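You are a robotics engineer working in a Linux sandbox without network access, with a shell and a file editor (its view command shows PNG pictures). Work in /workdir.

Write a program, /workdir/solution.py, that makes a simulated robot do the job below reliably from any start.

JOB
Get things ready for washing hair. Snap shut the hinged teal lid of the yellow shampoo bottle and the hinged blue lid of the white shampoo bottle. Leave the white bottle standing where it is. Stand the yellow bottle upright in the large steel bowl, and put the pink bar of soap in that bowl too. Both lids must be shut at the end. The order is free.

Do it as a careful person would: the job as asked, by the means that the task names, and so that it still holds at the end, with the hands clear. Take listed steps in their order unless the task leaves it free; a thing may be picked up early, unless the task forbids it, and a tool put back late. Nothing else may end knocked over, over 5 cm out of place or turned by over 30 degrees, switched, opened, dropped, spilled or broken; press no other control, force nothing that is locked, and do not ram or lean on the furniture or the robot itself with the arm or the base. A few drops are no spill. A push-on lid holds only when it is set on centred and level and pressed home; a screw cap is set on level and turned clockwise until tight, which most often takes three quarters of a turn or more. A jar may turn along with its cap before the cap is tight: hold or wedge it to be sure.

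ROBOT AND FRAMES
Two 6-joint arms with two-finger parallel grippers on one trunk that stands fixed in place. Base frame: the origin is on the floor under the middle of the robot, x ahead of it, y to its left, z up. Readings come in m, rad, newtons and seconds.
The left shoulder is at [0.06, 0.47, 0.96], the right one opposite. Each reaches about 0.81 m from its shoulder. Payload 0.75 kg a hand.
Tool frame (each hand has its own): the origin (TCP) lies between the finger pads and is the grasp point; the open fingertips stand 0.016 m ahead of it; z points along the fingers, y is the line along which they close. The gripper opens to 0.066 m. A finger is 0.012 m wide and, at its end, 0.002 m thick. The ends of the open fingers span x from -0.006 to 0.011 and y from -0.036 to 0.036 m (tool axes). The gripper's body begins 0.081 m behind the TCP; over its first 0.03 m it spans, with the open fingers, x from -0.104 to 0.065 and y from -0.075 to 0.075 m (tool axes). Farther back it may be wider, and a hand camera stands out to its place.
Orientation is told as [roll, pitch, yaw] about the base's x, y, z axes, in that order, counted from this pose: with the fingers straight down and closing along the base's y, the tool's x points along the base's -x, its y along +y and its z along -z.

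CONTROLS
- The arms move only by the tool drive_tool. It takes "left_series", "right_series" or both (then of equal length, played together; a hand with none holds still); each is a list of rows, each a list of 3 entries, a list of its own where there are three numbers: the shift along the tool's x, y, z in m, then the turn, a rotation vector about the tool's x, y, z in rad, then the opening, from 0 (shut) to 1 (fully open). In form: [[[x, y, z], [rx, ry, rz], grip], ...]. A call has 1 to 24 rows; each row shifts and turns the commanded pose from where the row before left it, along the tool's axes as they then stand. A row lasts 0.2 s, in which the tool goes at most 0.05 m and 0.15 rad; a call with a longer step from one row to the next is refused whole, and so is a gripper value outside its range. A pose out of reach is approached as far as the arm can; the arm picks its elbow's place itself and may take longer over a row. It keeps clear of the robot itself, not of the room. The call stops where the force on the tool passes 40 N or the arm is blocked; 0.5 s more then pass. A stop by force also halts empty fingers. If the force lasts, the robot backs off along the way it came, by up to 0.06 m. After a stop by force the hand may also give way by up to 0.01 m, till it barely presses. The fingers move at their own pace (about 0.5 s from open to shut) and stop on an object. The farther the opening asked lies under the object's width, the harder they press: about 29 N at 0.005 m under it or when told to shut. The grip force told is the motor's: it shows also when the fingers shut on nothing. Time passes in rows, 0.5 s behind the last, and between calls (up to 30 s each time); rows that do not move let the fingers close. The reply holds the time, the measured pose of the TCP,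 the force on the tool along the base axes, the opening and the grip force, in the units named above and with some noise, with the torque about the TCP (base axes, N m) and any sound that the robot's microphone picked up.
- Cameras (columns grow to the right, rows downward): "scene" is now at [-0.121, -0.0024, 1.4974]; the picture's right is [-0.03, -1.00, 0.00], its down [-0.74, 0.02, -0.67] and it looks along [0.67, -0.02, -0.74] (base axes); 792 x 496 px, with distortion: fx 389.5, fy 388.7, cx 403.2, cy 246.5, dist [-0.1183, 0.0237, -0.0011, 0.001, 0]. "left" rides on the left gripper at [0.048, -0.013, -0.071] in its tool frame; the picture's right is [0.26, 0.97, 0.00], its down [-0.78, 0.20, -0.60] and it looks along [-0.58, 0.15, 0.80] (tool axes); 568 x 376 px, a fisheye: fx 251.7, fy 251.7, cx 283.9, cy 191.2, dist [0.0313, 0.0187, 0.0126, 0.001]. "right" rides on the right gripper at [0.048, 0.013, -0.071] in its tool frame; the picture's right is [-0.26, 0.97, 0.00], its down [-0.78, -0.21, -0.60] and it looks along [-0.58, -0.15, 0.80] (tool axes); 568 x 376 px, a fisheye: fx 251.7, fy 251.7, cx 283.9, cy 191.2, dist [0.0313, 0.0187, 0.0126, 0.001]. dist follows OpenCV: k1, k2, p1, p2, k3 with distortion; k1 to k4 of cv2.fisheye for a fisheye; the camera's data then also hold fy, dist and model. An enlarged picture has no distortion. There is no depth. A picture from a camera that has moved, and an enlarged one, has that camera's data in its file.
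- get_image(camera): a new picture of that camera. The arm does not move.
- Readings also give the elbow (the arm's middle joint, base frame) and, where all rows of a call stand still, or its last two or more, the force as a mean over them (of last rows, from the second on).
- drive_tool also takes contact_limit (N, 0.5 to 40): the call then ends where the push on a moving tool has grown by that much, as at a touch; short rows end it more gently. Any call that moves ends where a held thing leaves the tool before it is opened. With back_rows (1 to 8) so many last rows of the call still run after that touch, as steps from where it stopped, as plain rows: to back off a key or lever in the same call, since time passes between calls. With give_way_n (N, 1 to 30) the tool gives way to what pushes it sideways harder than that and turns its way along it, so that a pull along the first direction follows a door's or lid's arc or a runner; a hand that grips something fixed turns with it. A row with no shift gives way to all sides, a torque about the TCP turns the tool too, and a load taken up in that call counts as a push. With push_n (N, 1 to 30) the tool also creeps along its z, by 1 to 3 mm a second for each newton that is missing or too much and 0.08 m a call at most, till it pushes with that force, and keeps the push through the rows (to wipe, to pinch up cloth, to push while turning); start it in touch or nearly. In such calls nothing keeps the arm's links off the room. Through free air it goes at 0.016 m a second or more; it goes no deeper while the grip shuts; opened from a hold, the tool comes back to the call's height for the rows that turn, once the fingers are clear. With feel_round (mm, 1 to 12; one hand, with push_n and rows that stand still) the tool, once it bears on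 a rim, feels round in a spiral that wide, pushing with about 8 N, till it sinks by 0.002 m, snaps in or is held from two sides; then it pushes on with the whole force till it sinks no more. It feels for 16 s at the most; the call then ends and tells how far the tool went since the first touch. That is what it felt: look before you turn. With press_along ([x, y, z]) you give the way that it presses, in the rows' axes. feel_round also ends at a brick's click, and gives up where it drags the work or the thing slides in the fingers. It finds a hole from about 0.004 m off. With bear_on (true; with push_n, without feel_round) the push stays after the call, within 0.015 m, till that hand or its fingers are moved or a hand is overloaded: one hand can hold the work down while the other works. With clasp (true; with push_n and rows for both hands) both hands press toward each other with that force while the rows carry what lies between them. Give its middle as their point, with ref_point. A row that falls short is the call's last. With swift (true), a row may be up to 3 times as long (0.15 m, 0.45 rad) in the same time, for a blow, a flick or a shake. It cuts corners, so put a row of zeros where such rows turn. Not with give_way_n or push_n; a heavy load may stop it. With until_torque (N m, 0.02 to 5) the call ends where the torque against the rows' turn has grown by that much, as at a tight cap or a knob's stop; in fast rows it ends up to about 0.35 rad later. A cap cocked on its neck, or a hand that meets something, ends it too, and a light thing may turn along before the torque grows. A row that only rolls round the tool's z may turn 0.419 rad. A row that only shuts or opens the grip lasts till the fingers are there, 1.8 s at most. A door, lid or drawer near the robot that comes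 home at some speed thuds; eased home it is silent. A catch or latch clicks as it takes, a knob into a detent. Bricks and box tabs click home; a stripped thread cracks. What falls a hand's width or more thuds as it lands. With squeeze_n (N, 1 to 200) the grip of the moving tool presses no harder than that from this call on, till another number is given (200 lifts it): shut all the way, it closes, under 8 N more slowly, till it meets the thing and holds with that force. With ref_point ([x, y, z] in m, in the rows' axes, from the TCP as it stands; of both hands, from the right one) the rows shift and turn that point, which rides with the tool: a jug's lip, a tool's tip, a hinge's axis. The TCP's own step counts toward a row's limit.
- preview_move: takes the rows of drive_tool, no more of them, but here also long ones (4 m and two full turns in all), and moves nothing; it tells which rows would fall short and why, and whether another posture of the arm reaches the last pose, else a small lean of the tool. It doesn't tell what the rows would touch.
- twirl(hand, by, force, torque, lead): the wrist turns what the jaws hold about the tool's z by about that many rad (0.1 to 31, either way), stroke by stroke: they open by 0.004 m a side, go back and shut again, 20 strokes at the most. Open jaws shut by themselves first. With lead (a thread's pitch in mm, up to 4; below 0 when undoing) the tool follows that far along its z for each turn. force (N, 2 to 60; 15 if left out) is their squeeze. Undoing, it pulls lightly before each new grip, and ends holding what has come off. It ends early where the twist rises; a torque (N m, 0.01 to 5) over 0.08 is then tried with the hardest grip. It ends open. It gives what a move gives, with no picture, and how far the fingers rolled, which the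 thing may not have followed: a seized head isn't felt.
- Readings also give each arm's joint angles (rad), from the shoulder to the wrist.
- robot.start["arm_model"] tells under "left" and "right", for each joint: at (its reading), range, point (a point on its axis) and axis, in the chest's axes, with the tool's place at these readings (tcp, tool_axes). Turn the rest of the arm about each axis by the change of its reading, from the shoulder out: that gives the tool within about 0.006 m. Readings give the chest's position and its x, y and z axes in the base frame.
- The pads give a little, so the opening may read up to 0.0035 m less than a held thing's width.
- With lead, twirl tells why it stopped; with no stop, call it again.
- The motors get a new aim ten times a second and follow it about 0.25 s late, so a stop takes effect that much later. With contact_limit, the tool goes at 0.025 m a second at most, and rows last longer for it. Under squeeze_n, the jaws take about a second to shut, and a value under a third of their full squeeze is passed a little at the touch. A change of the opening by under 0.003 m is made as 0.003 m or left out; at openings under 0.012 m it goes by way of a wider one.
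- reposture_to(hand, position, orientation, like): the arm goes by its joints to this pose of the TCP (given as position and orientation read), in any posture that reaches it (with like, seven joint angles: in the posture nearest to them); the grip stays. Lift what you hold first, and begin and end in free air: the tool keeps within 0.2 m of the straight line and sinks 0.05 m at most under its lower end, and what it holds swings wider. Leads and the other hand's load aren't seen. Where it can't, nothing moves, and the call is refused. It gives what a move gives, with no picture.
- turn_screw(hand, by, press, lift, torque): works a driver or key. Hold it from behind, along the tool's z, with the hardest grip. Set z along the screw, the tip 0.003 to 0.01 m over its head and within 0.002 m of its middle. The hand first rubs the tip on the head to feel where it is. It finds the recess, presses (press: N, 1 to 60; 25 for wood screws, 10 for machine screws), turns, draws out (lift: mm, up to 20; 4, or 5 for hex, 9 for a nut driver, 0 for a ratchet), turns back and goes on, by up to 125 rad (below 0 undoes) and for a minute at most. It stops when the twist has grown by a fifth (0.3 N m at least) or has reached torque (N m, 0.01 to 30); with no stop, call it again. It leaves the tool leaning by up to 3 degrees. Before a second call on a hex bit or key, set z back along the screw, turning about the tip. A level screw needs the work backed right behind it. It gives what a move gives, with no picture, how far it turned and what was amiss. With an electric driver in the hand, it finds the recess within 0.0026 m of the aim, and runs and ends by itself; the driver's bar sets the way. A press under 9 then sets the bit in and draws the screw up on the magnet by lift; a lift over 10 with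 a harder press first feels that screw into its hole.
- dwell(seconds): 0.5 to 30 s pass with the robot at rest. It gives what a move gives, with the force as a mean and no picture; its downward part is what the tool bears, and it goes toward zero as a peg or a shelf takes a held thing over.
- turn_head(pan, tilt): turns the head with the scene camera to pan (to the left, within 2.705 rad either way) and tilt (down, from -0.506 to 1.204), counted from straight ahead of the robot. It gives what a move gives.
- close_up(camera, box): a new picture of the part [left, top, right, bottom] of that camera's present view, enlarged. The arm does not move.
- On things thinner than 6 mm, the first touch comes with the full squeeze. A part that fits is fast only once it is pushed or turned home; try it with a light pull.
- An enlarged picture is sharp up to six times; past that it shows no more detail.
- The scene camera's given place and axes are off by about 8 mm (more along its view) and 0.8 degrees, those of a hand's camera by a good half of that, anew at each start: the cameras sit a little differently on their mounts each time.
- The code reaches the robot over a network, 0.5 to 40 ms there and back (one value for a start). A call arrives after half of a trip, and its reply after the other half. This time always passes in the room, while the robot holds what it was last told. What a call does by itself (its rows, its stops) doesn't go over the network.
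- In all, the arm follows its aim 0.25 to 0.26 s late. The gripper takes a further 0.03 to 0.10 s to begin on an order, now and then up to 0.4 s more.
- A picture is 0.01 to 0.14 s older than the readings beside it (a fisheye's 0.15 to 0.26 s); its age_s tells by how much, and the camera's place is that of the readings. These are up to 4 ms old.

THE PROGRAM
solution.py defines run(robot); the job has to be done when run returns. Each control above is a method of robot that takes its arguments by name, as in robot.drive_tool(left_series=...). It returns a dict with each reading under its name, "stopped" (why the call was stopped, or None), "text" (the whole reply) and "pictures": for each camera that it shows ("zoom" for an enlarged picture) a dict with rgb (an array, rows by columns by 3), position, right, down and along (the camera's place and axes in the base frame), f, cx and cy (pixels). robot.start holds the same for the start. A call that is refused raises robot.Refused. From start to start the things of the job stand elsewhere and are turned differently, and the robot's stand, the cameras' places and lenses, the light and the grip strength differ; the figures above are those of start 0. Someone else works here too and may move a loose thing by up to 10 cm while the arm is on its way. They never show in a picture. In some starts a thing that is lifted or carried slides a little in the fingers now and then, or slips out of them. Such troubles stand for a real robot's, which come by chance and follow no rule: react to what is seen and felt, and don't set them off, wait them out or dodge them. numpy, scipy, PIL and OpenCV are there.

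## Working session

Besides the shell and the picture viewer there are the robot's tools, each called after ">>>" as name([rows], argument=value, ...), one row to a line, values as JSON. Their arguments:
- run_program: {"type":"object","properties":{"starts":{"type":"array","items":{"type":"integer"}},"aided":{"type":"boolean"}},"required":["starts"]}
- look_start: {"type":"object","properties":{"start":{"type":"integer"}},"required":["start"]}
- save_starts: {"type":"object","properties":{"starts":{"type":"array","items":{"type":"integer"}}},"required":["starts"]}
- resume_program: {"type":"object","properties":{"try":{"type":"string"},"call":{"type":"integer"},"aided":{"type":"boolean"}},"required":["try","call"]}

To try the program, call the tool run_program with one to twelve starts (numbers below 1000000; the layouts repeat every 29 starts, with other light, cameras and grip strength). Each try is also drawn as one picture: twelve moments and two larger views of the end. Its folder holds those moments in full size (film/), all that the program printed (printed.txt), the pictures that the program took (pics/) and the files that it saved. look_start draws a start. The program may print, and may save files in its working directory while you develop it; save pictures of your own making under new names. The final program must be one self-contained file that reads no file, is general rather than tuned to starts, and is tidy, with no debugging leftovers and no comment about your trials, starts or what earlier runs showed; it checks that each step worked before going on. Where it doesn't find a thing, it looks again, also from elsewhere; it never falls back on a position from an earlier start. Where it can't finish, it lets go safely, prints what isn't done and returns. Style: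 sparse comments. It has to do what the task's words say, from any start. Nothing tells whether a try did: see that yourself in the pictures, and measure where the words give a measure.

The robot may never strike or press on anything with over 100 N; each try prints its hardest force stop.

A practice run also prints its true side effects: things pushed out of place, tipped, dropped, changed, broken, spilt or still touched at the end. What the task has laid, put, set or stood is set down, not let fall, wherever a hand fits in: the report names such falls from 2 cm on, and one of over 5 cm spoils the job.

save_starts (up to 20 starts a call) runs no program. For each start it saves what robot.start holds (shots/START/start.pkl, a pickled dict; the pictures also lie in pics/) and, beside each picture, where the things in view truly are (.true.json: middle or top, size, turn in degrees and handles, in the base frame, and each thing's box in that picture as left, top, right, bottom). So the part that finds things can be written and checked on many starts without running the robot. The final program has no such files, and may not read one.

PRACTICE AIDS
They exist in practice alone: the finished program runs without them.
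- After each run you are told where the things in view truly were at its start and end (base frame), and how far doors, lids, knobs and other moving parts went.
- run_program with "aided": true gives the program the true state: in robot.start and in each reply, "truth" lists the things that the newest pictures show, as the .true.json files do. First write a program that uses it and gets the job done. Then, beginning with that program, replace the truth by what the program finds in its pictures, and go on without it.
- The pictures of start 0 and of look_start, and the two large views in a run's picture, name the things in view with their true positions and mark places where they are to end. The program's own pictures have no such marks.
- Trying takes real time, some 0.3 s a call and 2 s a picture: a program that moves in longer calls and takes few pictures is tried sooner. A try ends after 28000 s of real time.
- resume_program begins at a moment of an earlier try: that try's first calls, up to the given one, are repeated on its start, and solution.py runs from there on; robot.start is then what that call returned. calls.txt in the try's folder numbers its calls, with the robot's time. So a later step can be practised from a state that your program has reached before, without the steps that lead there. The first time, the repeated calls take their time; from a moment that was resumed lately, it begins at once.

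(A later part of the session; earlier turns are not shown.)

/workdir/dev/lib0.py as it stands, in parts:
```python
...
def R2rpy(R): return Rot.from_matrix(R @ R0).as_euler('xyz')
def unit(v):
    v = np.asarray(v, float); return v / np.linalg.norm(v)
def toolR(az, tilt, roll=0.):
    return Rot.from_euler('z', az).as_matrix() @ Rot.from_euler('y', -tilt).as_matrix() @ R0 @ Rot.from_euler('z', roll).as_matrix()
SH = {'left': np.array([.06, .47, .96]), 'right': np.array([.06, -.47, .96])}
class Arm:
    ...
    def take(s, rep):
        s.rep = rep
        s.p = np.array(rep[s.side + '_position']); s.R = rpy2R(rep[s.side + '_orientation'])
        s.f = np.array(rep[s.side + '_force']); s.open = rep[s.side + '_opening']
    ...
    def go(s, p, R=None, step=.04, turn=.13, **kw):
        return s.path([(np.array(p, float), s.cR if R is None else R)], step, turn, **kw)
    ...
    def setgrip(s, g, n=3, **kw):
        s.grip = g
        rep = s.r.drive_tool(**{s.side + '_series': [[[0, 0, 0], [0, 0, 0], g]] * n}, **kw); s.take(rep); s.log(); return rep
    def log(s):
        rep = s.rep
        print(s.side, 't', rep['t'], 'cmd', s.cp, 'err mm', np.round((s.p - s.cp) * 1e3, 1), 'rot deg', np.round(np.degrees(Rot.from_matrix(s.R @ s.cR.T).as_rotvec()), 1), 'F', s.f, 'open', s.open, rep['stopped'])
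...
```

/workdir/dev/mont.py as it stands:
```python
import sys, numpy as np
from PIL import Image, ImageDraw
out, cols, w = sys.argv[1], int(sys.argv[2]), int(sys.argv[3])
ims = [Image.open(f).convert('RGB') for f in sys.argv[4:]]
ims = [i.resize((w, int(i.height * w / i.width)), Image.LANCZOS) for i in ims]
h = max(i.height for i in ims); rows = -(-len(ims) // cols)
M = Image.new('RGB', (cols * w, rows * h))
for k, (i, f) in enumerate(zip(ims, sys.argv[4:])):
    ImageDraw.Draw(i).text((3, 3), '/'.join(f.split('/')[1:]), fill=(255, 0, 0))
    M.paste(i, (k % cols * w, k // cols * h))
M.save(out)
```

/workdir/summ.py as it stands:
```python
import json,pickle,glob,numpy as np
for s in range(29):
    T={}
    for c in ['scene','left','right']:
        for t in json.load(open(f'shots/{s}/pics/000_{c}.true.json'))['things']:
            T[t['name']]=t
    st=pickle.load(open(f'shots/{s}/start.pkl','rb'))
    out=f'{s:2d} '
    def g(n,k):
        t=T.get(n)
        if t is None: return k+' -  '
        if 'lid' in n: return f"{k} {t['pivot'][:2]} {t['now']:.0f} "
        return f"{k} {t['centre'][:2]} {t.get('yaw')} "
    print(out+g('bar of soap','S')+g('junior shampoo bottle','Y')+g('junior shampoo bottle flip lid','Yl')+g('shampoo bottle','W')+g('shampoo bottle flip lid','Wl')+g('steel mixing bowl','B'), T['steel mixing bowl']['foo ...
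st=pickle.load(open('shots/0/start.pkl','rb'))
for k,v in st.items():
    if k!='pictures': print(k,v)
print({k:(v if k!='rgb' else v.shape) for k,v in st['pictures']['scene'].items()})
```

View /workdir/pics/a.png

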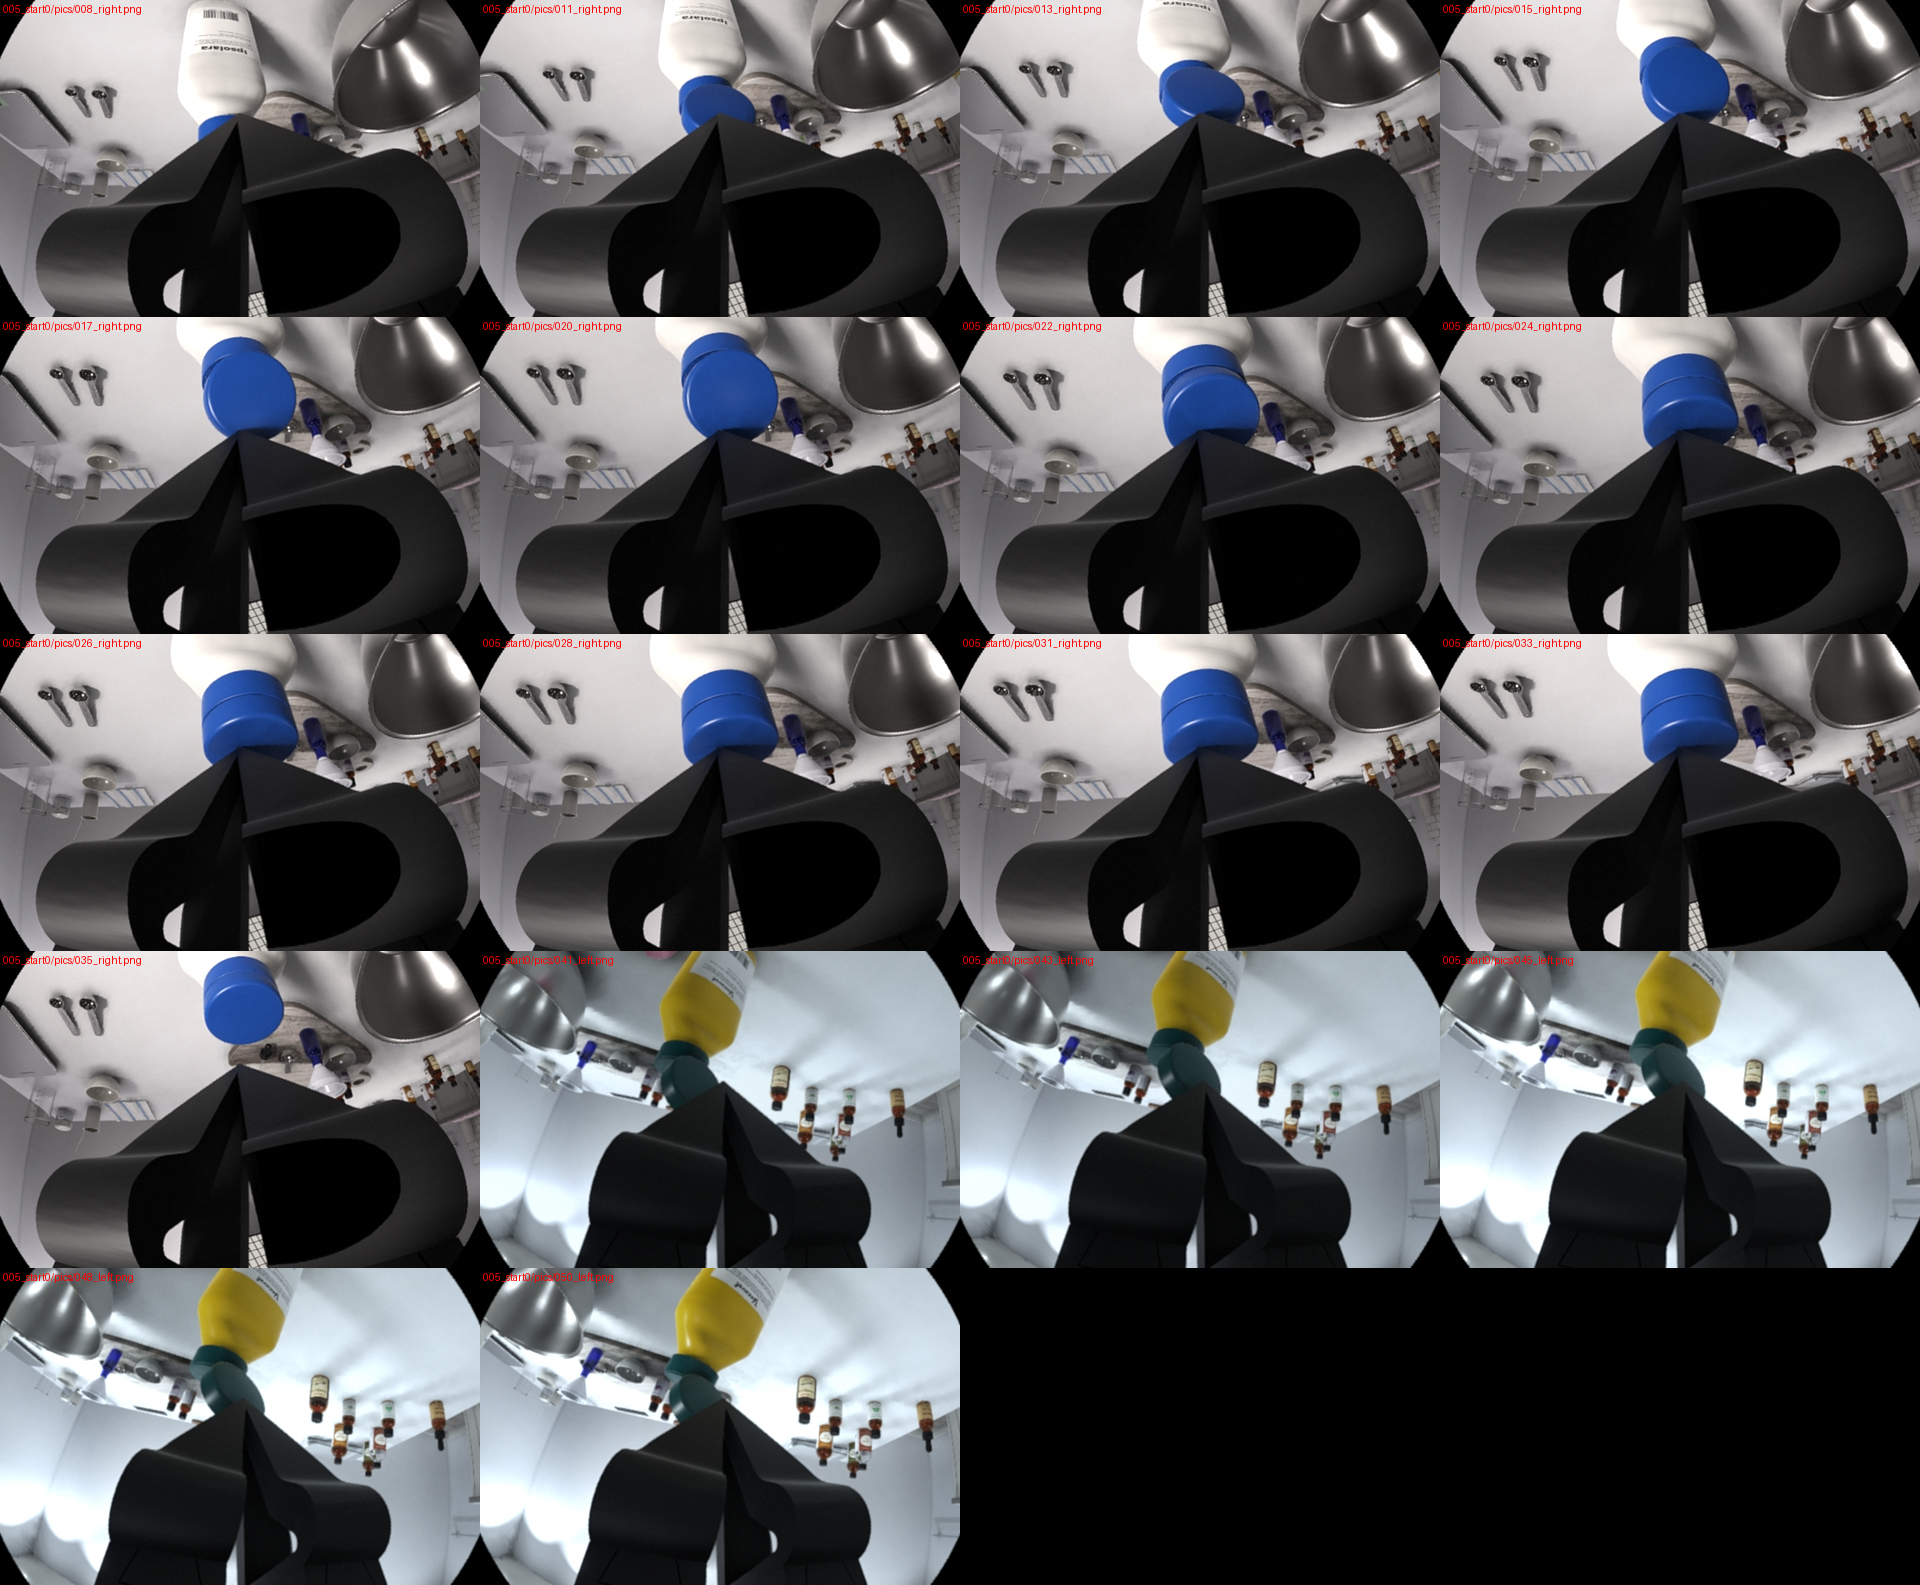

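```bash
cd /workdir
cat >> dev/lib0.py <<'E'
class Kin:
    def __init__(s, start, side):
        m = start['arm_model'][side]; k = [i for i, r in enumerate(m['range']) if r[1] > r[0]]
        s.k = k
        s.at = np.array(m['at'])[k]; s.lo, s.hi = np.array(m['range'])[k].T
        s.pt = np.array(m['point'])[k] + start['chest position']; s.ax = np.array([unit(m['axis'][i]) for i in k])
        s.p0 = np.array(m['tcp']) + start['chest position']; s.R0 = Rot.from_matrix(np.array(m['tool_axes']).T).as_matrix()
    def fk(s, q, jac=False):
        R, t = np.eye(3), np.zeros(3); A, P = [], []
        for a, p, d in zip(s.ax, s.pt, q - s.at):
            A.append(R @ a); P.append(R @ p + t)
            M = cv2.Rodrigues(a * d)[0]; t = t + R @ (p - M @ p); R = R @ M
        p = R @ s.p0 + t
        if not jac: return p, R @ s.R0
        A, P = np.array(A), np.array(P)
        return p, R @ s.R0, np.vstack([np.cross(A, p - P).T, A.T]), P
    def ik(s, p, R, q, n=40):
        q = q.copy()
        for i in range(n):
            fp, fR, J, _ = s.fk(q, True)
            e = np.r_[p - fp, .2 * cv2.Rodrigues(R @ fR.T)[0].ravel()]
            if np.linalg.norm(e) < 1e-5: break
            J[3:] *= .2
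            d = np.linalg.solve(J.T @ J + 1e-5 * np.eye(6), J.T @ e)
            q = np.clip(q + d * min(1, .4 / np.abs(d).max()), s.lo, s.hi)
        return q, np.linalg.norm(e)
E
cat > dev/e3.py <<'E'
def run(robot):
    rng = np.random.default_rng(1); log = []
    for side in ('left', 'right'):
        A = Arm(robot, side); K = Kin(robot.start, side); sg = 1 if side == 'left' else -1
        A.log = lambda: None
        for p, az, tilt in (([.35, .3, 1.2], -.5, .3), ([.55, .25, 1.2], -.4, .9), ([.55, -.05, 1.17], -.8, 1.2), ([.45, .3, 1.17], .5, 1.2)):
            A.go(np.array(p) * [1, sg, 1], toolR(az * sg, tilt))
            q = np.array(A.rep[side + '_joint angles'])[K.k]
            q0, e = K.ik(A.cp, A.cR, q)
            for i in range(8):
                qc = q0 + (rng.choice([-1, 1], 6) * .04 if i % 2 == 0 else -(qc - q0))
                p, R = K.fk(qc)
                A.go(p, R, step=[.04, .01][i // 4], turn=[.13, .03][i // 4])
                qr = np.array(A.rep[side + '_joint angles'])[K.k]
                log.append((side, q0, qc, qr, A.p, A.R, A.f))
                fp, fR = K.fk(qr)
                print(side, np.sign(qc - q0).astype(int), np.round((qr - qc) * 1e3), 'fk err', np.round((fp - A.p) * 1e3, 1), np.round(np.degrees(Rot.from_matrix(fR @ A.R.T).magnitude()), 2))
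        A.go([.3, .5 * sg, 1.2], toolR(0, 0))
    pickle.dump(log, open('fric.pkl', 'wb'))
E
cat dev/lib0.py dev/e3.py > solution.py
```

```text
(no output)
```

>>> run_program(starts=[0,3,7])

```text
start 0: the program ran to its end; ended at 111 s after 74 calls; force stops 1, the hardest at 40 N; side effects: none; picture: runs/006_start0/film.png
truly, at the start (base frame, m): shampoo bottle flip lid middle [0.552, -0.24, 1.066], turned to 100.0 degrees (shut 0.0, open 150.0); junior shampoo bottle flip lid middle [0.493, 0.345, 1.064], turned to 110.0 degrees (shut 0.0, open 150.0); junior shampoo bottle middle [0.516, 0.323, 0.947], turned 46.0 degrees; steel mixing bowl middle [0.521, -0.005, 0.912], turned 83.0 degrees; bar of soap middle [0.481, 0.228, 0.865], turned -165.0 degrees; shampoo bottle middle [0.58, -0.24, 0.947], turned 90.0 degrees
truly, at the end (base frame, m): shampoo bottle flip lid middle [0.552, -0.24, 1.066], turned to 100.0 degrees (shut 0.0, open 150.0); junior shampoo bottle flip lid middle [0.493, 0.345, 1.064], turned to 110.0 degrees (shut 0.0, open 150.0); junior shampoo bottle middle [0.516, 0.323, 0.947], turned 46.0 degrees; steel mixing bowl middle [0.521, -0.005, 0.912], turned 83.0 degrees; bar of soap middle [0.481, 0.228, 0.865], turned -165.0 degrees
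truly, parts that move: shampoo bottle flip lid turns from 0 (shut) to 150 (open) degrees: 100 at the start, 100 to 100 on the way, 100 at the end; junior shampoo bottle flip lid turns from 0 (shut) to 150 (open) degrees: 110 at the start, 110 to 110 on the way, 110 at the end; left table drawer slides from 0 (shut) to 320 (open) mm: 0 at the start, 0 to 0 on the way, 0 at the end; right table drawer slides from 0 (shut) to 320 (open) mm: 0 at the start, 0 to 0 on the way, 0 at the end
ht [ 1  1  1 -1  1  1] [  6.   1. -14. -10.   4.   4.] fk err [-0.2  0.  -0. ] 0.16
right [-1 -1 -1  1 -1 -1] [ 16.  25.  10. -17.   9.   9.] fk err [ 0.4  0.1 -0.1] 0.06
right [-1 -1 -1 -1 -1  1] [ 7. 23.  2. -5.  8.  2.] fk err [ 0.1 -0.4  0.1] 0.17
right [ 1  1  1  1  1 -1] [ 2. -8. -0. -6. -3.  5.] fk err [-0.  -0.   0.2] 0.07
right [ 1  1  1  1 -1 -1] [ 6. -3. -0. -8. 13.  5.] fk err [ 0.  -0.1  0.2] 0.08
right [-1 -1 -1 -1  1  1] [13. 23.  9. -8. -1.  6.] fk err [ 0.2 -0.1  0.1] 0.03
right [ 1 -1  1 -1  1  1] [-3. 32. -5. -2.  3. -5.] fk err [-0.   0.1  0.4] 0.09
right [-1  1 -1  1 -1 -1] [  7. -14.  21. -18.   8.  13.] fk err [-0.1 -0.5  0.7] 0.13
right [-1  1 -1  1  1 -1] [  7.  -8.  12. -14.   0.  12.] fk err [ 0.1  0.4 -0.2] 0.13
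right [ 1 -1  1 -1 -1  1] [-3. 28. -2. -1. 12. -0.] fk err [ 0.3 -0.2 -0.3] 0.05
right [-1 -1  1  1  1  1] [  5.  26.  -0. -12.   7.   2.] fk err [ 0.3 -0.3 -0.3] 0.12
right [ 1  1 -1 -1 -1 -1] [-3. -7. 14. -4.  5.  6.] fk err [ 0.1 -0.3  0.6] 0.06
right [ 1  1  1 -1 -1 -1] [-0.  0. -2. -8.  5.  5.] fk err [ 0.1 -0.4  0.1] 0.15
right [-1 -1 -1  1  1  1] [  5.  33.   7. -12.   5.   2.] fk err [-0.1 -0.6  0.7] 0.1
right [-1  1  1 -1  1  1] [  4.  11.  -4. -15.   6.   3.] fk err [ 0.1 -0.   0.5] 0.06
right [ 1 -1 -1  1 -1 -1] [ -0.  41.   3. -11.   4.   1.] fk err [ 0.1  0.3 -0.2] 0.03
right [ 1 -1 -1  1 -1  1] [ -0.  41. -20. -13.  15.  -3.] fk err [ 0.6 -0.2  0.2] 0.06
right [-1  1  1 -1  1 -1] [-0. -1.  5. -1. -6. -5.] fk err [-0.1  0.3  0.3] 0.13
right [ 1  1 -1  1 -1  1] [ -1.  15. -16. -16.  17.  -3.] fk err [ 0.2 -0.1  0.7] 0.13
right [-1 -1  1 -1  1 -1] [  2.  53. -11.  -3.   6.   4.] fk err [ 0.1 -0.3  0.7] 0.11
right [-1 -1  1  1  1 -1] [  2.  51.  -7. -11.   8.   2.] fk err [ 0.3 -0.1 -0.1] 0.08
right [ 1  1 -1 -1 -1  1] [ -0.   6.   1. -15.   8.   3.] fk err [-0.1  0.2  0.5] 0.1
right [ 1  1 -1 -1  1  1] [ 3. -8. 19.  6.  5.  1.] fk err [-0.5 -0.   0.3] 0.03
right [-1 -1  1  1 -1 -1] [10. 30. -2. -8. 11. 10.] fk err [0.1 0.  0. ] 0.13
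right [-1 -1 -1 -1  1 -1] [ 7. 27.  9.  8.  5.  3.] fk err [ 0.1  0.1 -0.2] 0.12
right [ 1  1  1  1 -1  1] [-0. -6. -0. -8.  9.  3.] fk err [ 0.  -0.1 -0.1] 0.07
right [-1  1  1 -1  1 -1] [ 5. -4.  4.  6. -4.  8.] fk err [-0.1  0.2  0.4] 0.17
right [ 1 -1 -1  1 -1  1] [-0. 25. 16. -3.  6.  1.] fk err [-0.  -0.3 -0. ] 0.05
right [ 1 -1  1 -1  1 -1] [ 2. 23. -2.  6. -1.  8.] fk err [-0.4 -0.3  0.7] 0.15
right [-1  1 -1  1 -1  1] [ 3. -6. 12. -3.  4. -1.] fk err [-0.1 -0.2  0.2] 0.07

start 3: the program ran to its end; ended at 108 s after 74 calls; force stops 0; side effects: none; picture: runs/006_start3/film.png
truly, at the start (base frame, m): shampoo bottle flip lid middle [0.552, -0.24, 1.066], turned to 100.0 degrees (shut 0.0, open 150.0); junior shampoo bottle flip lid middle [0.576, 0.337, 1.064], turned to 110.0 degrees (shut 0.0, open 150.0); junior shampoo bottle middle [0.607, 0.341, 0.947], turned 98.0 degrees; steel mixing bowl middle [0.504, -0.04, 0.912], turned -82.0 degrees; bar of soap middle [0.488, 0.311, 0.865], turned -22.0 degrees; shampoo bottle middle [0.58, -0.24, 0.947], turned 90.0 degrees
truly, at the end (base frame, m): shampoo bottle flip lid middle [0.552, -0.24, 1.066], turned to 100.0 degrees (shut 0.0, open 150.0); junior shampoo bottle flip lid middle [0.576, 0.337, 1.064], turned to 110.0 degrees (shut 0.0, open 150.0); junior shampoo bottle middle [0.607, 0.341, 0.947], turned 98.0 degrees; steel mixing bowl middle [0.504, -0.04, 0.912], turned -82.0 degrees; bar of soap middle [0.488, 0.311, 0.865], turned -22.0 degrees
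truly, parts that move: shampoo bottle flip lid turns from 0 (shut) to 150 (open) degrees: 100 at the start, 100 to 100 on the way, 100 at the end; junior shampoo bottle flip lid turns from 0 (shut) to 150 (open) degrees: 110 at the start, 110 to 110 on the way, 110 at the end; left table drawer slides from 0 (shut) to 320 (open) mm: 0 at the start, 0 to 0 on the way, 0 at the end; right table drawer slides from 0 (shut) to 320 (open) mm: 0 at the start, 0 to 0 on the way, 0 at the end
6
right [ 1  1  1 -1  1  1] [  9.   0. -16.  -5.   2.   0.] fk err [ 0.1  0.1 -0.2] 0.08
right [-1 -1 -1  1 -1 -1] [ 14.  24.   3. -13.  12.   4.] fk err [-0.3  0.3 -0.3] 0.1
right [-1 -1 -1 -1 -1  1] [ 7. 17.  1. -3.  1. -1.] fk err [-0.1  0.1  0. ] 0.03
right [ 1  1  1  1  1 -1] [ 5. -4. -8. -8. -5.  5.] fk err [0.3 0.  0.4] 0.1
right [ 1  1  1  1 -1 -1] [ 7. -2. -6. -6.  8.  5.] fk err [-0.   0.2  0.2] 0.06
right [-1 -1 -1 -1  1  1] [14. 19.  8. -7.  2.  0.] fk err [ 0.1 -0.1 -0.2] 0.01
right [ 1 -1  1 -1  1  1] [-2. 30. -6. -2. -5. -4.] fk err [ 0.  -0.3 -0.5] 0.02
right [-1  1 -1  1 -1 -1] [ 9. -5.  9. -9. 14. 10.] fk err [-0.4  0.5  1.1] 0.2
right [-1  1 -1  1  1 -1] [ 7. -1.  4. -6. -6.  6.] fk err [-0.3  0.5 -0.1] 0.08
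right [ 1 -1  1 -1 -1  1] [ -2.  42. -25.   5.  18.  -9.] fk err [ 0.1 -0.2 -0.1] 0.06
right [-1 -1  1  1  1  1] [  5.  32. -10.  -9.   6.   3.] fk err [ 0.3 -0.1 -0.2] 0.06
right [ 1  1 -1 -1 -1 -1] [-3. -0.  6.  3.  9. -2.] fk err [-0.1  0.1  0.6] 0.1
right [ 1  1  1 -1 -1 -1] [  0.  -0. -10.  -4.   4.  -0.] fk err [-0.1 -0.2 -0.2] 0.08
right [-1 -1 -1  1  1  1] [  7.  32.   4. -11.   8.  -0.] fk err [ 0.2 -0.3 -0.3] 0.03
right [-1  1  1 -1  1  1] [  5.   7.  -6. -11.  10.  -0.] fk err [-0.2  0.1  0.1] 0.1
right [ 1 -1 -1  1 -1 -1] [ -0.  45.  -3. -14.  11.   7.] fk err [ 0.3 -0.5  0.4] 0.1
right [ 1 -1 -1  1 -1  1] [ -0.  45.  -3. -13.   9.  -2.] fk err [ 0.7 -0.4 -0. ] 0.19
right [-1  1  1 -1  1 -1] [  5.  28. -37.  -8.  27.   7.] fk err [ 0.1  0.1 -1. ] 0.09
right [ 1  1 -1  1 -1  1] [-0. 29. -1. -8. 13. -7.] fk err [ 0.1 -0.   0. ] 0.09
right [-1 -1  1 -1  1 -1] [ 5. 48. -6. -3. -1.  5.] fk err [ 0.4 -0.7  0.7] 0.14
right [-1 -1  1  1  1 -1] [  5.  43.  -4. -18.  10.   5.] fk err [ 0.5 -0.6 -0.8] 0.14
right [ 1  1 -1 -1 -1  1] [-0.  7.  6. -8. 11. -3.] fk err [ 0.8 -0.6  0.4] 0.1
right [ 1  1 -1 -1  1  1] [-0. -9. 19.  6. -4. -0.] fk err [ 0.2  0.1 -0.7] 0.08
right [-1 -1  1  1 -1 -1] [ 10.  25.  -7. -10.  13.  14.] fk err [ 0.1 -0.1  0.5] 0.07
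right [-1 -1 -1 -1  1 -1] [ 7. 20. 16.  6. -2.  5.] fk err [-0.   0.   0.1] 0.04
right [ 1  1  1  1 -1  1] [ -0.   5. -14.  -6.   9.  -0.] fk err [ 0.4  0.1 -0.3] 0.11
right [-1  1  1 -1  1 -1] [ 8.  6. -7.  4.  5. 11.] fk err [-0.1 -0.6 -0.1] 0.08
right [ 1 -1 -1  1 -1  1] [ 5. 27. 10. -8.  8.  7.] fk err [ 0.1 -0.2  0.5] 0.05
right [ 1 -1  1 -1  1 -1] [ 7. 25. -7. -1.  1. 16.] fk err [-0.2  0.2  0.3] 0.09
right [-1  1 -1  1 -1  1] [ 7. -1. 10. -3.  4. -0.] fk err [-0.   0.4  0.1] 0.07

start 7: the program ran to its end; ended at 105 s after 74 calls; force stops 2, the hardest at 40 N; side effects: none; picture: runs/006_start7/film.png
truly, at the start (base frame, m): shampoo bottle flip lid middle [0.502, -0.19, 1.066], turned to 100.0 degrees (shut 0.0, open 150.0); junior shampoo bottle flip lid middle [0.511, 0.35, 1.064], turned to 110.0 degrees (shut 0.0, open 150.0); junior shampoo bottle middle [0.525, 0.322, 0.947], turned 26.0 degrees; steel mixing bowl middle [0.494, 0.036, 0.912], turned 91.0 degrees; bar of soap middle [0.394, 0.326, 0.865], turned 16.0 degrees; shampoo bottle middle [0.53, -0.19, 0.947], turned 90.0 degrees
truly, at the end (base frame, m): shampoo bottle flip lid middle [0.502, -0.19, 1.066], turned to 100.0 degrees (shut 0.0, open 150.0); junior shampoo bottle flip lid middle [0.511, 0.35, 1.064], turned to 110.0 degrees (shut 0.0, open 150.0); junior shampoo bottle middle [0.525, 0.322, 0.947], turned 26.0 degrees; steel mixing bowl middle [0.494, 0.036, 0.912], turned 91.0 degrees; bar of soap middle [0.394, 0.326, 0.865], turned 16.0 degrees; funnel middle [0.714, -0.004, 0.963], turned -100.0 degrees; shampoo bottle middle [0.53, -0.19, 0.947], turned 90.0 degrees; cobalt dropper bottle middle [0.715, 0.001, 0.907], turned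 -90.0 degrees; small mixing bowl middle [0.753, 0.098, 0.886], turned -90.0 degrees; dropper middle [0.804, -0.062, 0.876], turned -81.0 degrees; tablespoon measure middle [0.807, -0.003, 0.871], turned 27.0 degrees; bottle cap middle [0.818, 0.157, 0.946], turned -80.0 degrees; marble board middle [0.806, 0.102, 0.859], turned -90.0 degrees; lavender oil bottle middle [0.818, 0.157, 0.91], turned -80.0 degrees; bottle cap middle [0.87, 0.173, 0.946], turned 22.0 degrees
truly, parts that move: shampoo bottle flip lid turns from 0 (shut) to 150 (open) degrees: 100 at the start, 100 to 100 on the way, 100 at the end; junior shampoo bottle flip lid turns from 0 (shut) to 150 (open) degrees: 110 at the start, 110 to 110 on the way, 110 at the end; left table drawer slides from 0 (shut) to 320 (open) mm: 0 at the start, 0 to 0 on the way, 0 at the end; right table drawer slides from 0 (shut) to 320 (open) mm: 0 at the start, 0 to 0 on the way, 0 at the end
.1 -0.2  0.1] 0.1
right [-1 -1 -1 -1 -1  1] [ 4. 19.  3. -0.  3. -3.] fk err [-0.1  0.2 -0.1] 0.05
right [ 1  1  1  1  1 -1] [  2.  -9.  -4. -12.  -2.   4.] fk err [-0.1 -0.1  0.1] 0.06
right [ 1  1  1  1 -1 -1] [ 2. -7.  1. -5.  5. -0.] fk err [ 0.1 -0.1 -0.2] 0.09
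right [-1 -1 -1 -1  1  1] [ 7. 22. 10. -1. -4. -1.] fk err [ 0.   0.1 -0.3] 0.06
right [ 1 -1  1 -1  1  1] [-5. 30. -6. -1.  1. -3.] fk err [-0.2 -0.5 -0.4] 0.14
right [-1  1 -1  1 -1 -1] [ 2. -0.  4. -7. 16.  4.] fk err [-0.  -0.3 -0. ] 0.04
right [-1  1 -1  1  1 -1] [ 2.  2.  1. -6. -1.  2.] fk err [-0.  -0.   0.1] 0.06
right [ 1 -1  1 -1 -1  1] [ -3.  37. -10.   1.   9.  -5.] fk err [ 0.1 -0.3 -0.1] 0.07
right [-1 -1  1  1  1  1] [  5.  30.  -3. -11.   2.   2.] fk err [-0.  -0.4  0.7] 0.11
right [ 1  1 -1 -1 -1 -1] [-2. -1.  4. -1. 13. -1.] fk err [ 0.1 -0.   0.4] 0.07
right [ 1  1  1 -1 -1 -1] [-0. -0. -3. -8.  6.  2.] fk err [ 0.2 -0.8  0.1] 0.04
right [-1 -1 -1  1  1  1] [  5.  38.   1. -11.   6.   2.] fk err [ 0.1 -0.1 -0.3] 0.05
right [-1  1  1 -1  1  1] [-185. -313.  408.  -60.  -69.   62.] fk err [ 0.3 -0.6  0.6] 0.17
right [ 1 -1 -1  1 -1 -1] [-212. -228.  359. -117.  -19.   65.] fk err [-0.4  0.4 -0.2] 0.13
right [ 1 -1 -1  1 -1  1] [-212. -229.  353. -109.  -25.   41.] fk err [-0.1 -0.2  0.4] 0.03
right [-1  1  1 -1  1 -1] [-185. -311.  401.  -60.  -65.   67.] fk err [ 0.1  0.2 -0.3] 0.05
right [ 1  1 -1  1 -1  1] [-207. -299.  432.  -98.  -53.   53.] fk err [-0.6  0.3  0.1] 0.08
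right [-1 -1  1 -1  1 -1] [-180. -243.  352.  -58.  -34.   65.] fk err [-0.3  0.3  0.3] 0.1
right [-1 -1  1  1  1 -1] [-183. -245.  350.  -69.  -27.   55.] fk err [-0.  -0.5 -0.5] 0.15
right [ 1  1 -1 -1 -1  1] [-211. -314.  427.  -99.  -53.   69.] fk err [ 0.5 -0.7 -0.6] 0.17
right [ 1  1 -1 -1  1  1] [-147. -194.   71.   22.  120. -125.] fk err [-0.3  0.2 -0.1] 0.13
right [-1 -1  1  1 -1 -1] [-147. -167.   40.   20.  139. -122.] fk err [-0.  -0.4  0.2] 0.1
right [-1 -1 -1 -1  1 -1] [-149. -169.   46.   15.  118. -136.] fk err [-0.3 -0.1  0.4] 0.13
right [ 1  1  1  1 -1  1] [-142. -208.   60.   27.  146. -118.] fk err [ 0.   0.1 -0.2] 0.07
right [-1  1  1 -1  1 -1] [-156. -207.   71.   29.  108. -124.] fk err [-0.1  0.1 -0.1] 0.05
right [ 1 -1 -1  1 -1  1] [-136. -146.   36.   11.  151. -127.] fk err [-0.1  0.3 -0.3] 0.08
right [ 1 -1  1 -1  1 -1] [-133. -160.   27.   23.  137. -127.] fk err [-0.2 -0.4  0. ] 0.09
right [-1  1 -1  1 -1  1] [-154. -203.   78.   20.  123. -118.] fk err [-0.3 -0.2 -0.1] 0.06
```

```bash
cd /workdir && grep -v "drive_tool$" runs/006_start7/calls.txt runs/006_start0/calls.txt | head; cat > dev/an3.py <<'E'
import pickle, numpy as np
np.set_printoptions(precision=1, suppress=True, linewidth=160)
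for s in (0,3,7):
    log = pickle.load(open(f'runs/006_start{s}/fric.pkl','rb'))
    for k in range(0,len(log),8):
        blk = log[k:k+8]
        E = np.array([b[3]-b[2] for b in blk])*1e3
        prev = np.array([blk[0][1]]+[b[2] for b in blk[:-1]]); S = np.sign(np.array([b[2] for b in blk])-prev)
        big = np.abs(np.array([b[2] for b in blk])-prev) > .01
        bias=[];b=[];r=[]
        for j in range(6):
            m=big[:,j]
            A=np.c_[np.ones(m.sum()),-S[m,j]]; x=np.linalg.lstsq(A,E[m,j],rcond=None)[0]; bias.append(x[0]); b.append(x[1]); r.append(np.std(E[m,j]-A@x))
        print(s, blk[0][0][0], np.round(blk[0][1],1), 'bias',np.array(bias),'b',np.array(b),'res',np.array(r), 'Fmax', round(max(np.linalg.norm(b[6]) for b in blk)))
E
python3 dev/an3.py
```

```text
0 l [ 0.5 -0.2  1.3 -0.   1.7  0. ] bias [-14.3  -1.7   5.   13.7   0.5  -9. ] b [ 2.8 15.5  8.   2.2  3.3  5. ] res [3.5 2.3 2.9 3.  2.3 2. ] Fmax 22
0 l [ 0.4  0.1  1.2 -0.   0.9  0. ] bias [-7.6  8.6  6.3 18.7  2.3 -6.9] b [ 3.7 18.9  9.3  6.2  3.1  4.4] res [0.7 2.4 3.  3.3 3.6 2.4] Fmax 24
0 l [ 0.8  0.7  0.5 -0.   0.7  0. ] bias [-2.5 22.9 -7.9  6.3 19.2  2.8] b [ 5.8 31.8 19.5  9.3 -0.4  6.9] res [ 8.   8.5 18.4 10.4 10.4  5. ] Fmax 35
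0 l [ 0.9 -0.   1.7 -1.2  1.3  1.6] bias [-26.8  41.9  -1.8  61.8  -0.9 -13.9] b [ 4.1 15.8  6.2  6.   5.2  5. ] res [4.8 1.6 4.8 2.9 1.8 4.9] Fmax 18
0 r [ 0.5 -0.2  1.3 -0.   1.7  0. ] bias [ 7.4  9.   0.9 -8.6  4.6  4.3] b [ 5.6 14.9  7.5  3.2  5.5  1.9] res [2.2 1.7 4.2 3.5 1.9 2.9] Fmax 18
0 r [ 0.4  0.1  1.2 -0.   0.9  0. ] bias [ 1.2 10.6  5.1 -8.4  6.3  3.9] b [ 4.3 20.7  8.5  5.8  2.3  5.2] res [0.7 2.8 4.2 2.2 2.7 3.2] Fmax 21
0 r [ 0.8  0.7  0.5 -0.   0.7  0. ] bias [  0.4  26.4  -3.4 -10.4   5.7   0.3] b [ 1.2 20.8 -0.3  2.1  3.8 -0. ] res [1.2 5.4 7.6 5.2 5.5 3.3] Fmax 37
0 r [ 0.9 -0.   1.7 -1.2  1.3  1.6] bias [ 3.3 10.6  5.9  0.2  4.5  4.9] b [ 2.5 17.1  7.7  6.   3.1  3.8] res [2.3 1.7 2.9 1.9 3.3 1.2] Fmax 15
3 l [ 0.5 -0.2  1.3 -0.   1.7  0. ] bias [-6.1  2.8  0.9  4.9  2.6 -2.7] b [ 3.3 14.3  8.5  4.8  6.4  3.9] res [2.4 3.  4.5 1.7 3.8 2.8] Fmax 18
3 l [ 0.4  0.1  1.2 -0.   0.9  0. ] bias [-4.9 10.3  4.3 12.4  2.7 -8.2] b [ 3.5 18.6  5.5  3.9  7.9  3.6] res [0.6 2.8 5.1 1.8 4.4 2.2] Fmax 22
3 l [ 0.8  0.7  0.5 -0.   0.7  0. ] bias [-0.3 24.2 -9.7 -2.2  9.3  0.2] b [ 2.3 24.2  8.5  7.5  7.3  6.1] res [ 1.4 13.6 26.5  3.4 14.9  2.8] Fmax 37
3 l [ 0.9 -0.   1.7 -1.2  1.3  1.6] bias [4.5 0.4 7.5 4.3 4.3 4. ] b [ 1.7 13.2  6.5  5.3  7.2  5.1] res [1.2 2.1 4.  2.3 2.4 5.7] Fmax 15
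3 r [ 0.5 -0.2  1.3 -0.   1.7  0. ] bias [ 9.4  8.5 -2.7 -7.9  4.6  3.2] b [ 2.8 13.9 10.2  2.7  5.5  4.3] res [1.9 2.1 3.4 1.9 2.4 2.8] Fmax 20
3 r [ 0.4  0.1  1.2 -0.   0.9  0. ] bias [ 2.5 16.1 -3.7 -4.3  7.3 -0.2] b [ 4.7 18.6 10.   5.8  6.5  4.2] res [1.2 4.4 6.  2.2 5.3 4.7] Fmax 21
3 r [ 0.8  0.7  0.5 -0.   0.7  0. ] bias [  2.2  30.7  -8.1 -10.4  11.9   1.2] b [ 2.5 16.3  8.5  2.9 -0.2  4.7] res [ 0.   7.7 10.7  3.5  8.2  2. ] Fmax 36
3 r [ 0.9 -0.   1.7 -1.2  1.3  1.6] bias [ 4.8 12.6  2.  -1.9  4.3  7.6] b [ 3.3 13.8 11.5  5.3  4.3  6. ] res [1.9 4.5 3.7 2.7 3.3 2.7] Fmax 16
7 l [ 0.5 -0.2  1.3 -0.   1.7  0. ] bias [-8.4  1.4  2.2  8.4 -0.3 -5.7] b [ 2.2 13.8 10.5  4.7  7.6  6.6] res [3.5 3.1 4.3 1.9 3.9 3.2] Fmax 19
7 l [ 0.4  0.1  1.2 -0.   0.9  0. ] bias [-5.4 10.8  1.9 12.5  2.6 -7.9] b [ 3.7 18.7  9.7  5.5  6.   5.9] res [1.5 3.2 3.8 3.7 4.2 4. ] Fmax 23
7 l [ 0.8  0.7  0.5 -0.   0.7  0. ] bias [  0.5  24.2 -12.   -0.4  13.4  -0.8] b [ 1.3 18.2 -3.8  3.8  5.4  5. ] res [ 1.1  8.8 16.7  1.9  8.7  3.2] Fmax 38
7 l [ 0.9 -0.   1.7 -1.2  1.3  1.6] bias [   17.6   748.7 -1033.1  1197.   -680.7 -1620.9] b [ 26.9 116.4 -25.8  80.5 -56.2 -13.1] res [ 15.2  78.8 269.7  46.1 123.5  74.5] Fmax 37
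7 r [ 0.5 -0.2  1.3 -0.   1.7  0. ] bias [ 4.6  8.   0.1 -6.2  3.2  1.5] b [ 3.9 15.6 10.5  5.5  4.3  4.5] res [1.2 3.1 4.3 0.9 3.8 2.1] Fmax 18
7 r [ 0.4  0.1  1.2 -0.   0.9  0. ] bias [ 0.1 17.1 -1.5 -5.1  7.5  0.2] b [ 3.7 17.8  4.7  4.7  5.3  1.7] res [1.3 2.8 2.3 1.5 2.7 2.8] Fmax 22
7 r [ 0.8  0.7  0.5 -0.   0.7  0. ] bias [-197.1 -273.8  396.5  -81.7  -48.7   61.2] b [13.3 38.6  9.5 12.7  7.2  4.7] res [ 2.3  4.8 29.4 18.3 15.8  7.9] Fmax 35
7 r [ 0.9 -0.   1.7 -1.2  1.3  1.6] bias [-147.4 -179.3   49.8   20.5  129.9 -123.3] b [-5.3 22.6  7.7  1.4  9.5 -1.2] res [ 4.2  8.  15.8  5.3 10.5  3.4] Fmax 15
```

```bash
cd /workdir && cat > dev/e4.py <<'E'
import sys
def run(robot):
    sys.stdout = open('log.txt', 'w')
    side = 'left'; A = Arm(robot, side); K = Kin(robot.start, side)
    r = robot.preview_move(left_series=[[[0, 0, 0], [0, 0, 0], 1]]); print({k: v for k, v in r.items() if k != 'pictures'})
    r = robot.preview_move(left_series=[[[-.6, 0, 0], [0, 0, 0], 1]]); print(r['text'])
    p, R = np.array([.4, .3, 1.2]), toolR(-.4, .7)
    r = robot.reposture_to(hand=side, position=p.tolist(), orientation=R2rpy(R).tolist()); A.take(r); A.cp, A.cR = p, R; A.log(); print(r['text'][:60], r['text'][-60:], r.keys())
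    A.setgrip(1)
    log = []
    def rec():
        q = np.array(A.rep[side + '_joint angles'])[K.k]; qc, e = K.ik(A.cp, A.cR, q)
        J = K.fk(q, True)[2]; tau = J.T @ np.r_[A.f, A.rep[side + '_torque']]
        print('    q', np.round(q, 2), 'err', np.round((q - qc) * 1e3), 'tau', np.round(tau, 2), '|F|', round(np.linalg.norm(A.f), 1))
    rec()
    az = -.6; u = np.array([np.cos(az), np.sin(az), 0]); R = toolR(az, 1.3)
    for D, z in ((.6, 1.2), (.68, 1.16), (.72, 1.16), (.72, 1.13), (.74, 1.13), (.76, 1.13), (.76, 1.14), (.76, 1.12), (.77, 1.12), (.78, 1.12), (.76, 1.12), (.7, 1.12), (.5, 1.2)):
        p = SH[side] + D * u; p[2] = z
        r = A.go(p, R); rec()
        if r['stopped']:
            print(r['text']); A.cp, A.cR = A.p, A.R; A.setgrip(1); rec()
    sys.stdout.flush()
E
cat dev/lib0.py dev/e4.py > solution.py
```

```text
(no output)
```

>>> run_program(starts=[7])

```text
start 7: the program ran to its end; ended at 17 s after 18 calls; force stops 1, the hardest at 40 N; side effects: none; picture: runs/007_start7/film.png
truly, at the start (base frame, m): shampoo bottle flip lid middle [0.502, -0.19, 1.066], turned to 100.0 degrees (shut 0.0, open 150.0); junior shampoo bottle flip lid middle [0.511, 0.35, 1.064], turned to 110.0 degrees (shut 0.0, open 150.0); junior shampoo bottle middle [0.525, 0.322, 0.947], turned 26.0 degrees; steel mixing bowl middle [0.494, 0.036, 0.912], turned 91.0 degrees; bar of soap middle [0.394, 0.326, 0.865], turned 16.0 degrees; shampoo bottle middle [0.53, -0.19, 0.947], turned 90.0 degrees
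truly, at the end (base frame, m): shampoo bottle flip lid middle [0.502, -0.19, 1.066], turned to 100.0 degrees (shut 0.0, open 150.0); junior shampoo bottle flip lid middle [0.511, 0.35, 1.064], turned to 110.0 degrees (shut 0.0, open 150.0); junior shampoo bottle middle [0.525, 0.322, 0.947], turned 26.0 degrees; steel mixing bowl middle [0.494, 0.036, 0.912], turned 91.0 degrees; bar of soap middle [0.394, 0.326, 0.865], turned 16.0 degrees; funnel middle [0.714, -0.004, 0.963], turned -100.0 degrees; cobalt dropper bottle middle [0.715, 0.001, 0.907], turned -90.0 degrees; shampoo bottle middle [0.53, -0.19, 0.947], turned 90.0 degrees; bottle cap middle [0.818, 0.157, 0.946], turned -80.0 degrees; small mixing bowl middle [0.753, 0.098, 0.886], turned -90.0 degrees
truly, parts that move: shampoo bottle flip lid turns from 0 (shut) to 150 (open) degrees: 100 at the start, 100 to 100 on the way, 100 at the end; junior shampoo bottle flip lid turns from 0 (shut) to 150 (open) degrees: 110 at the start, 110 to 110 on the way, 110 at the end
```

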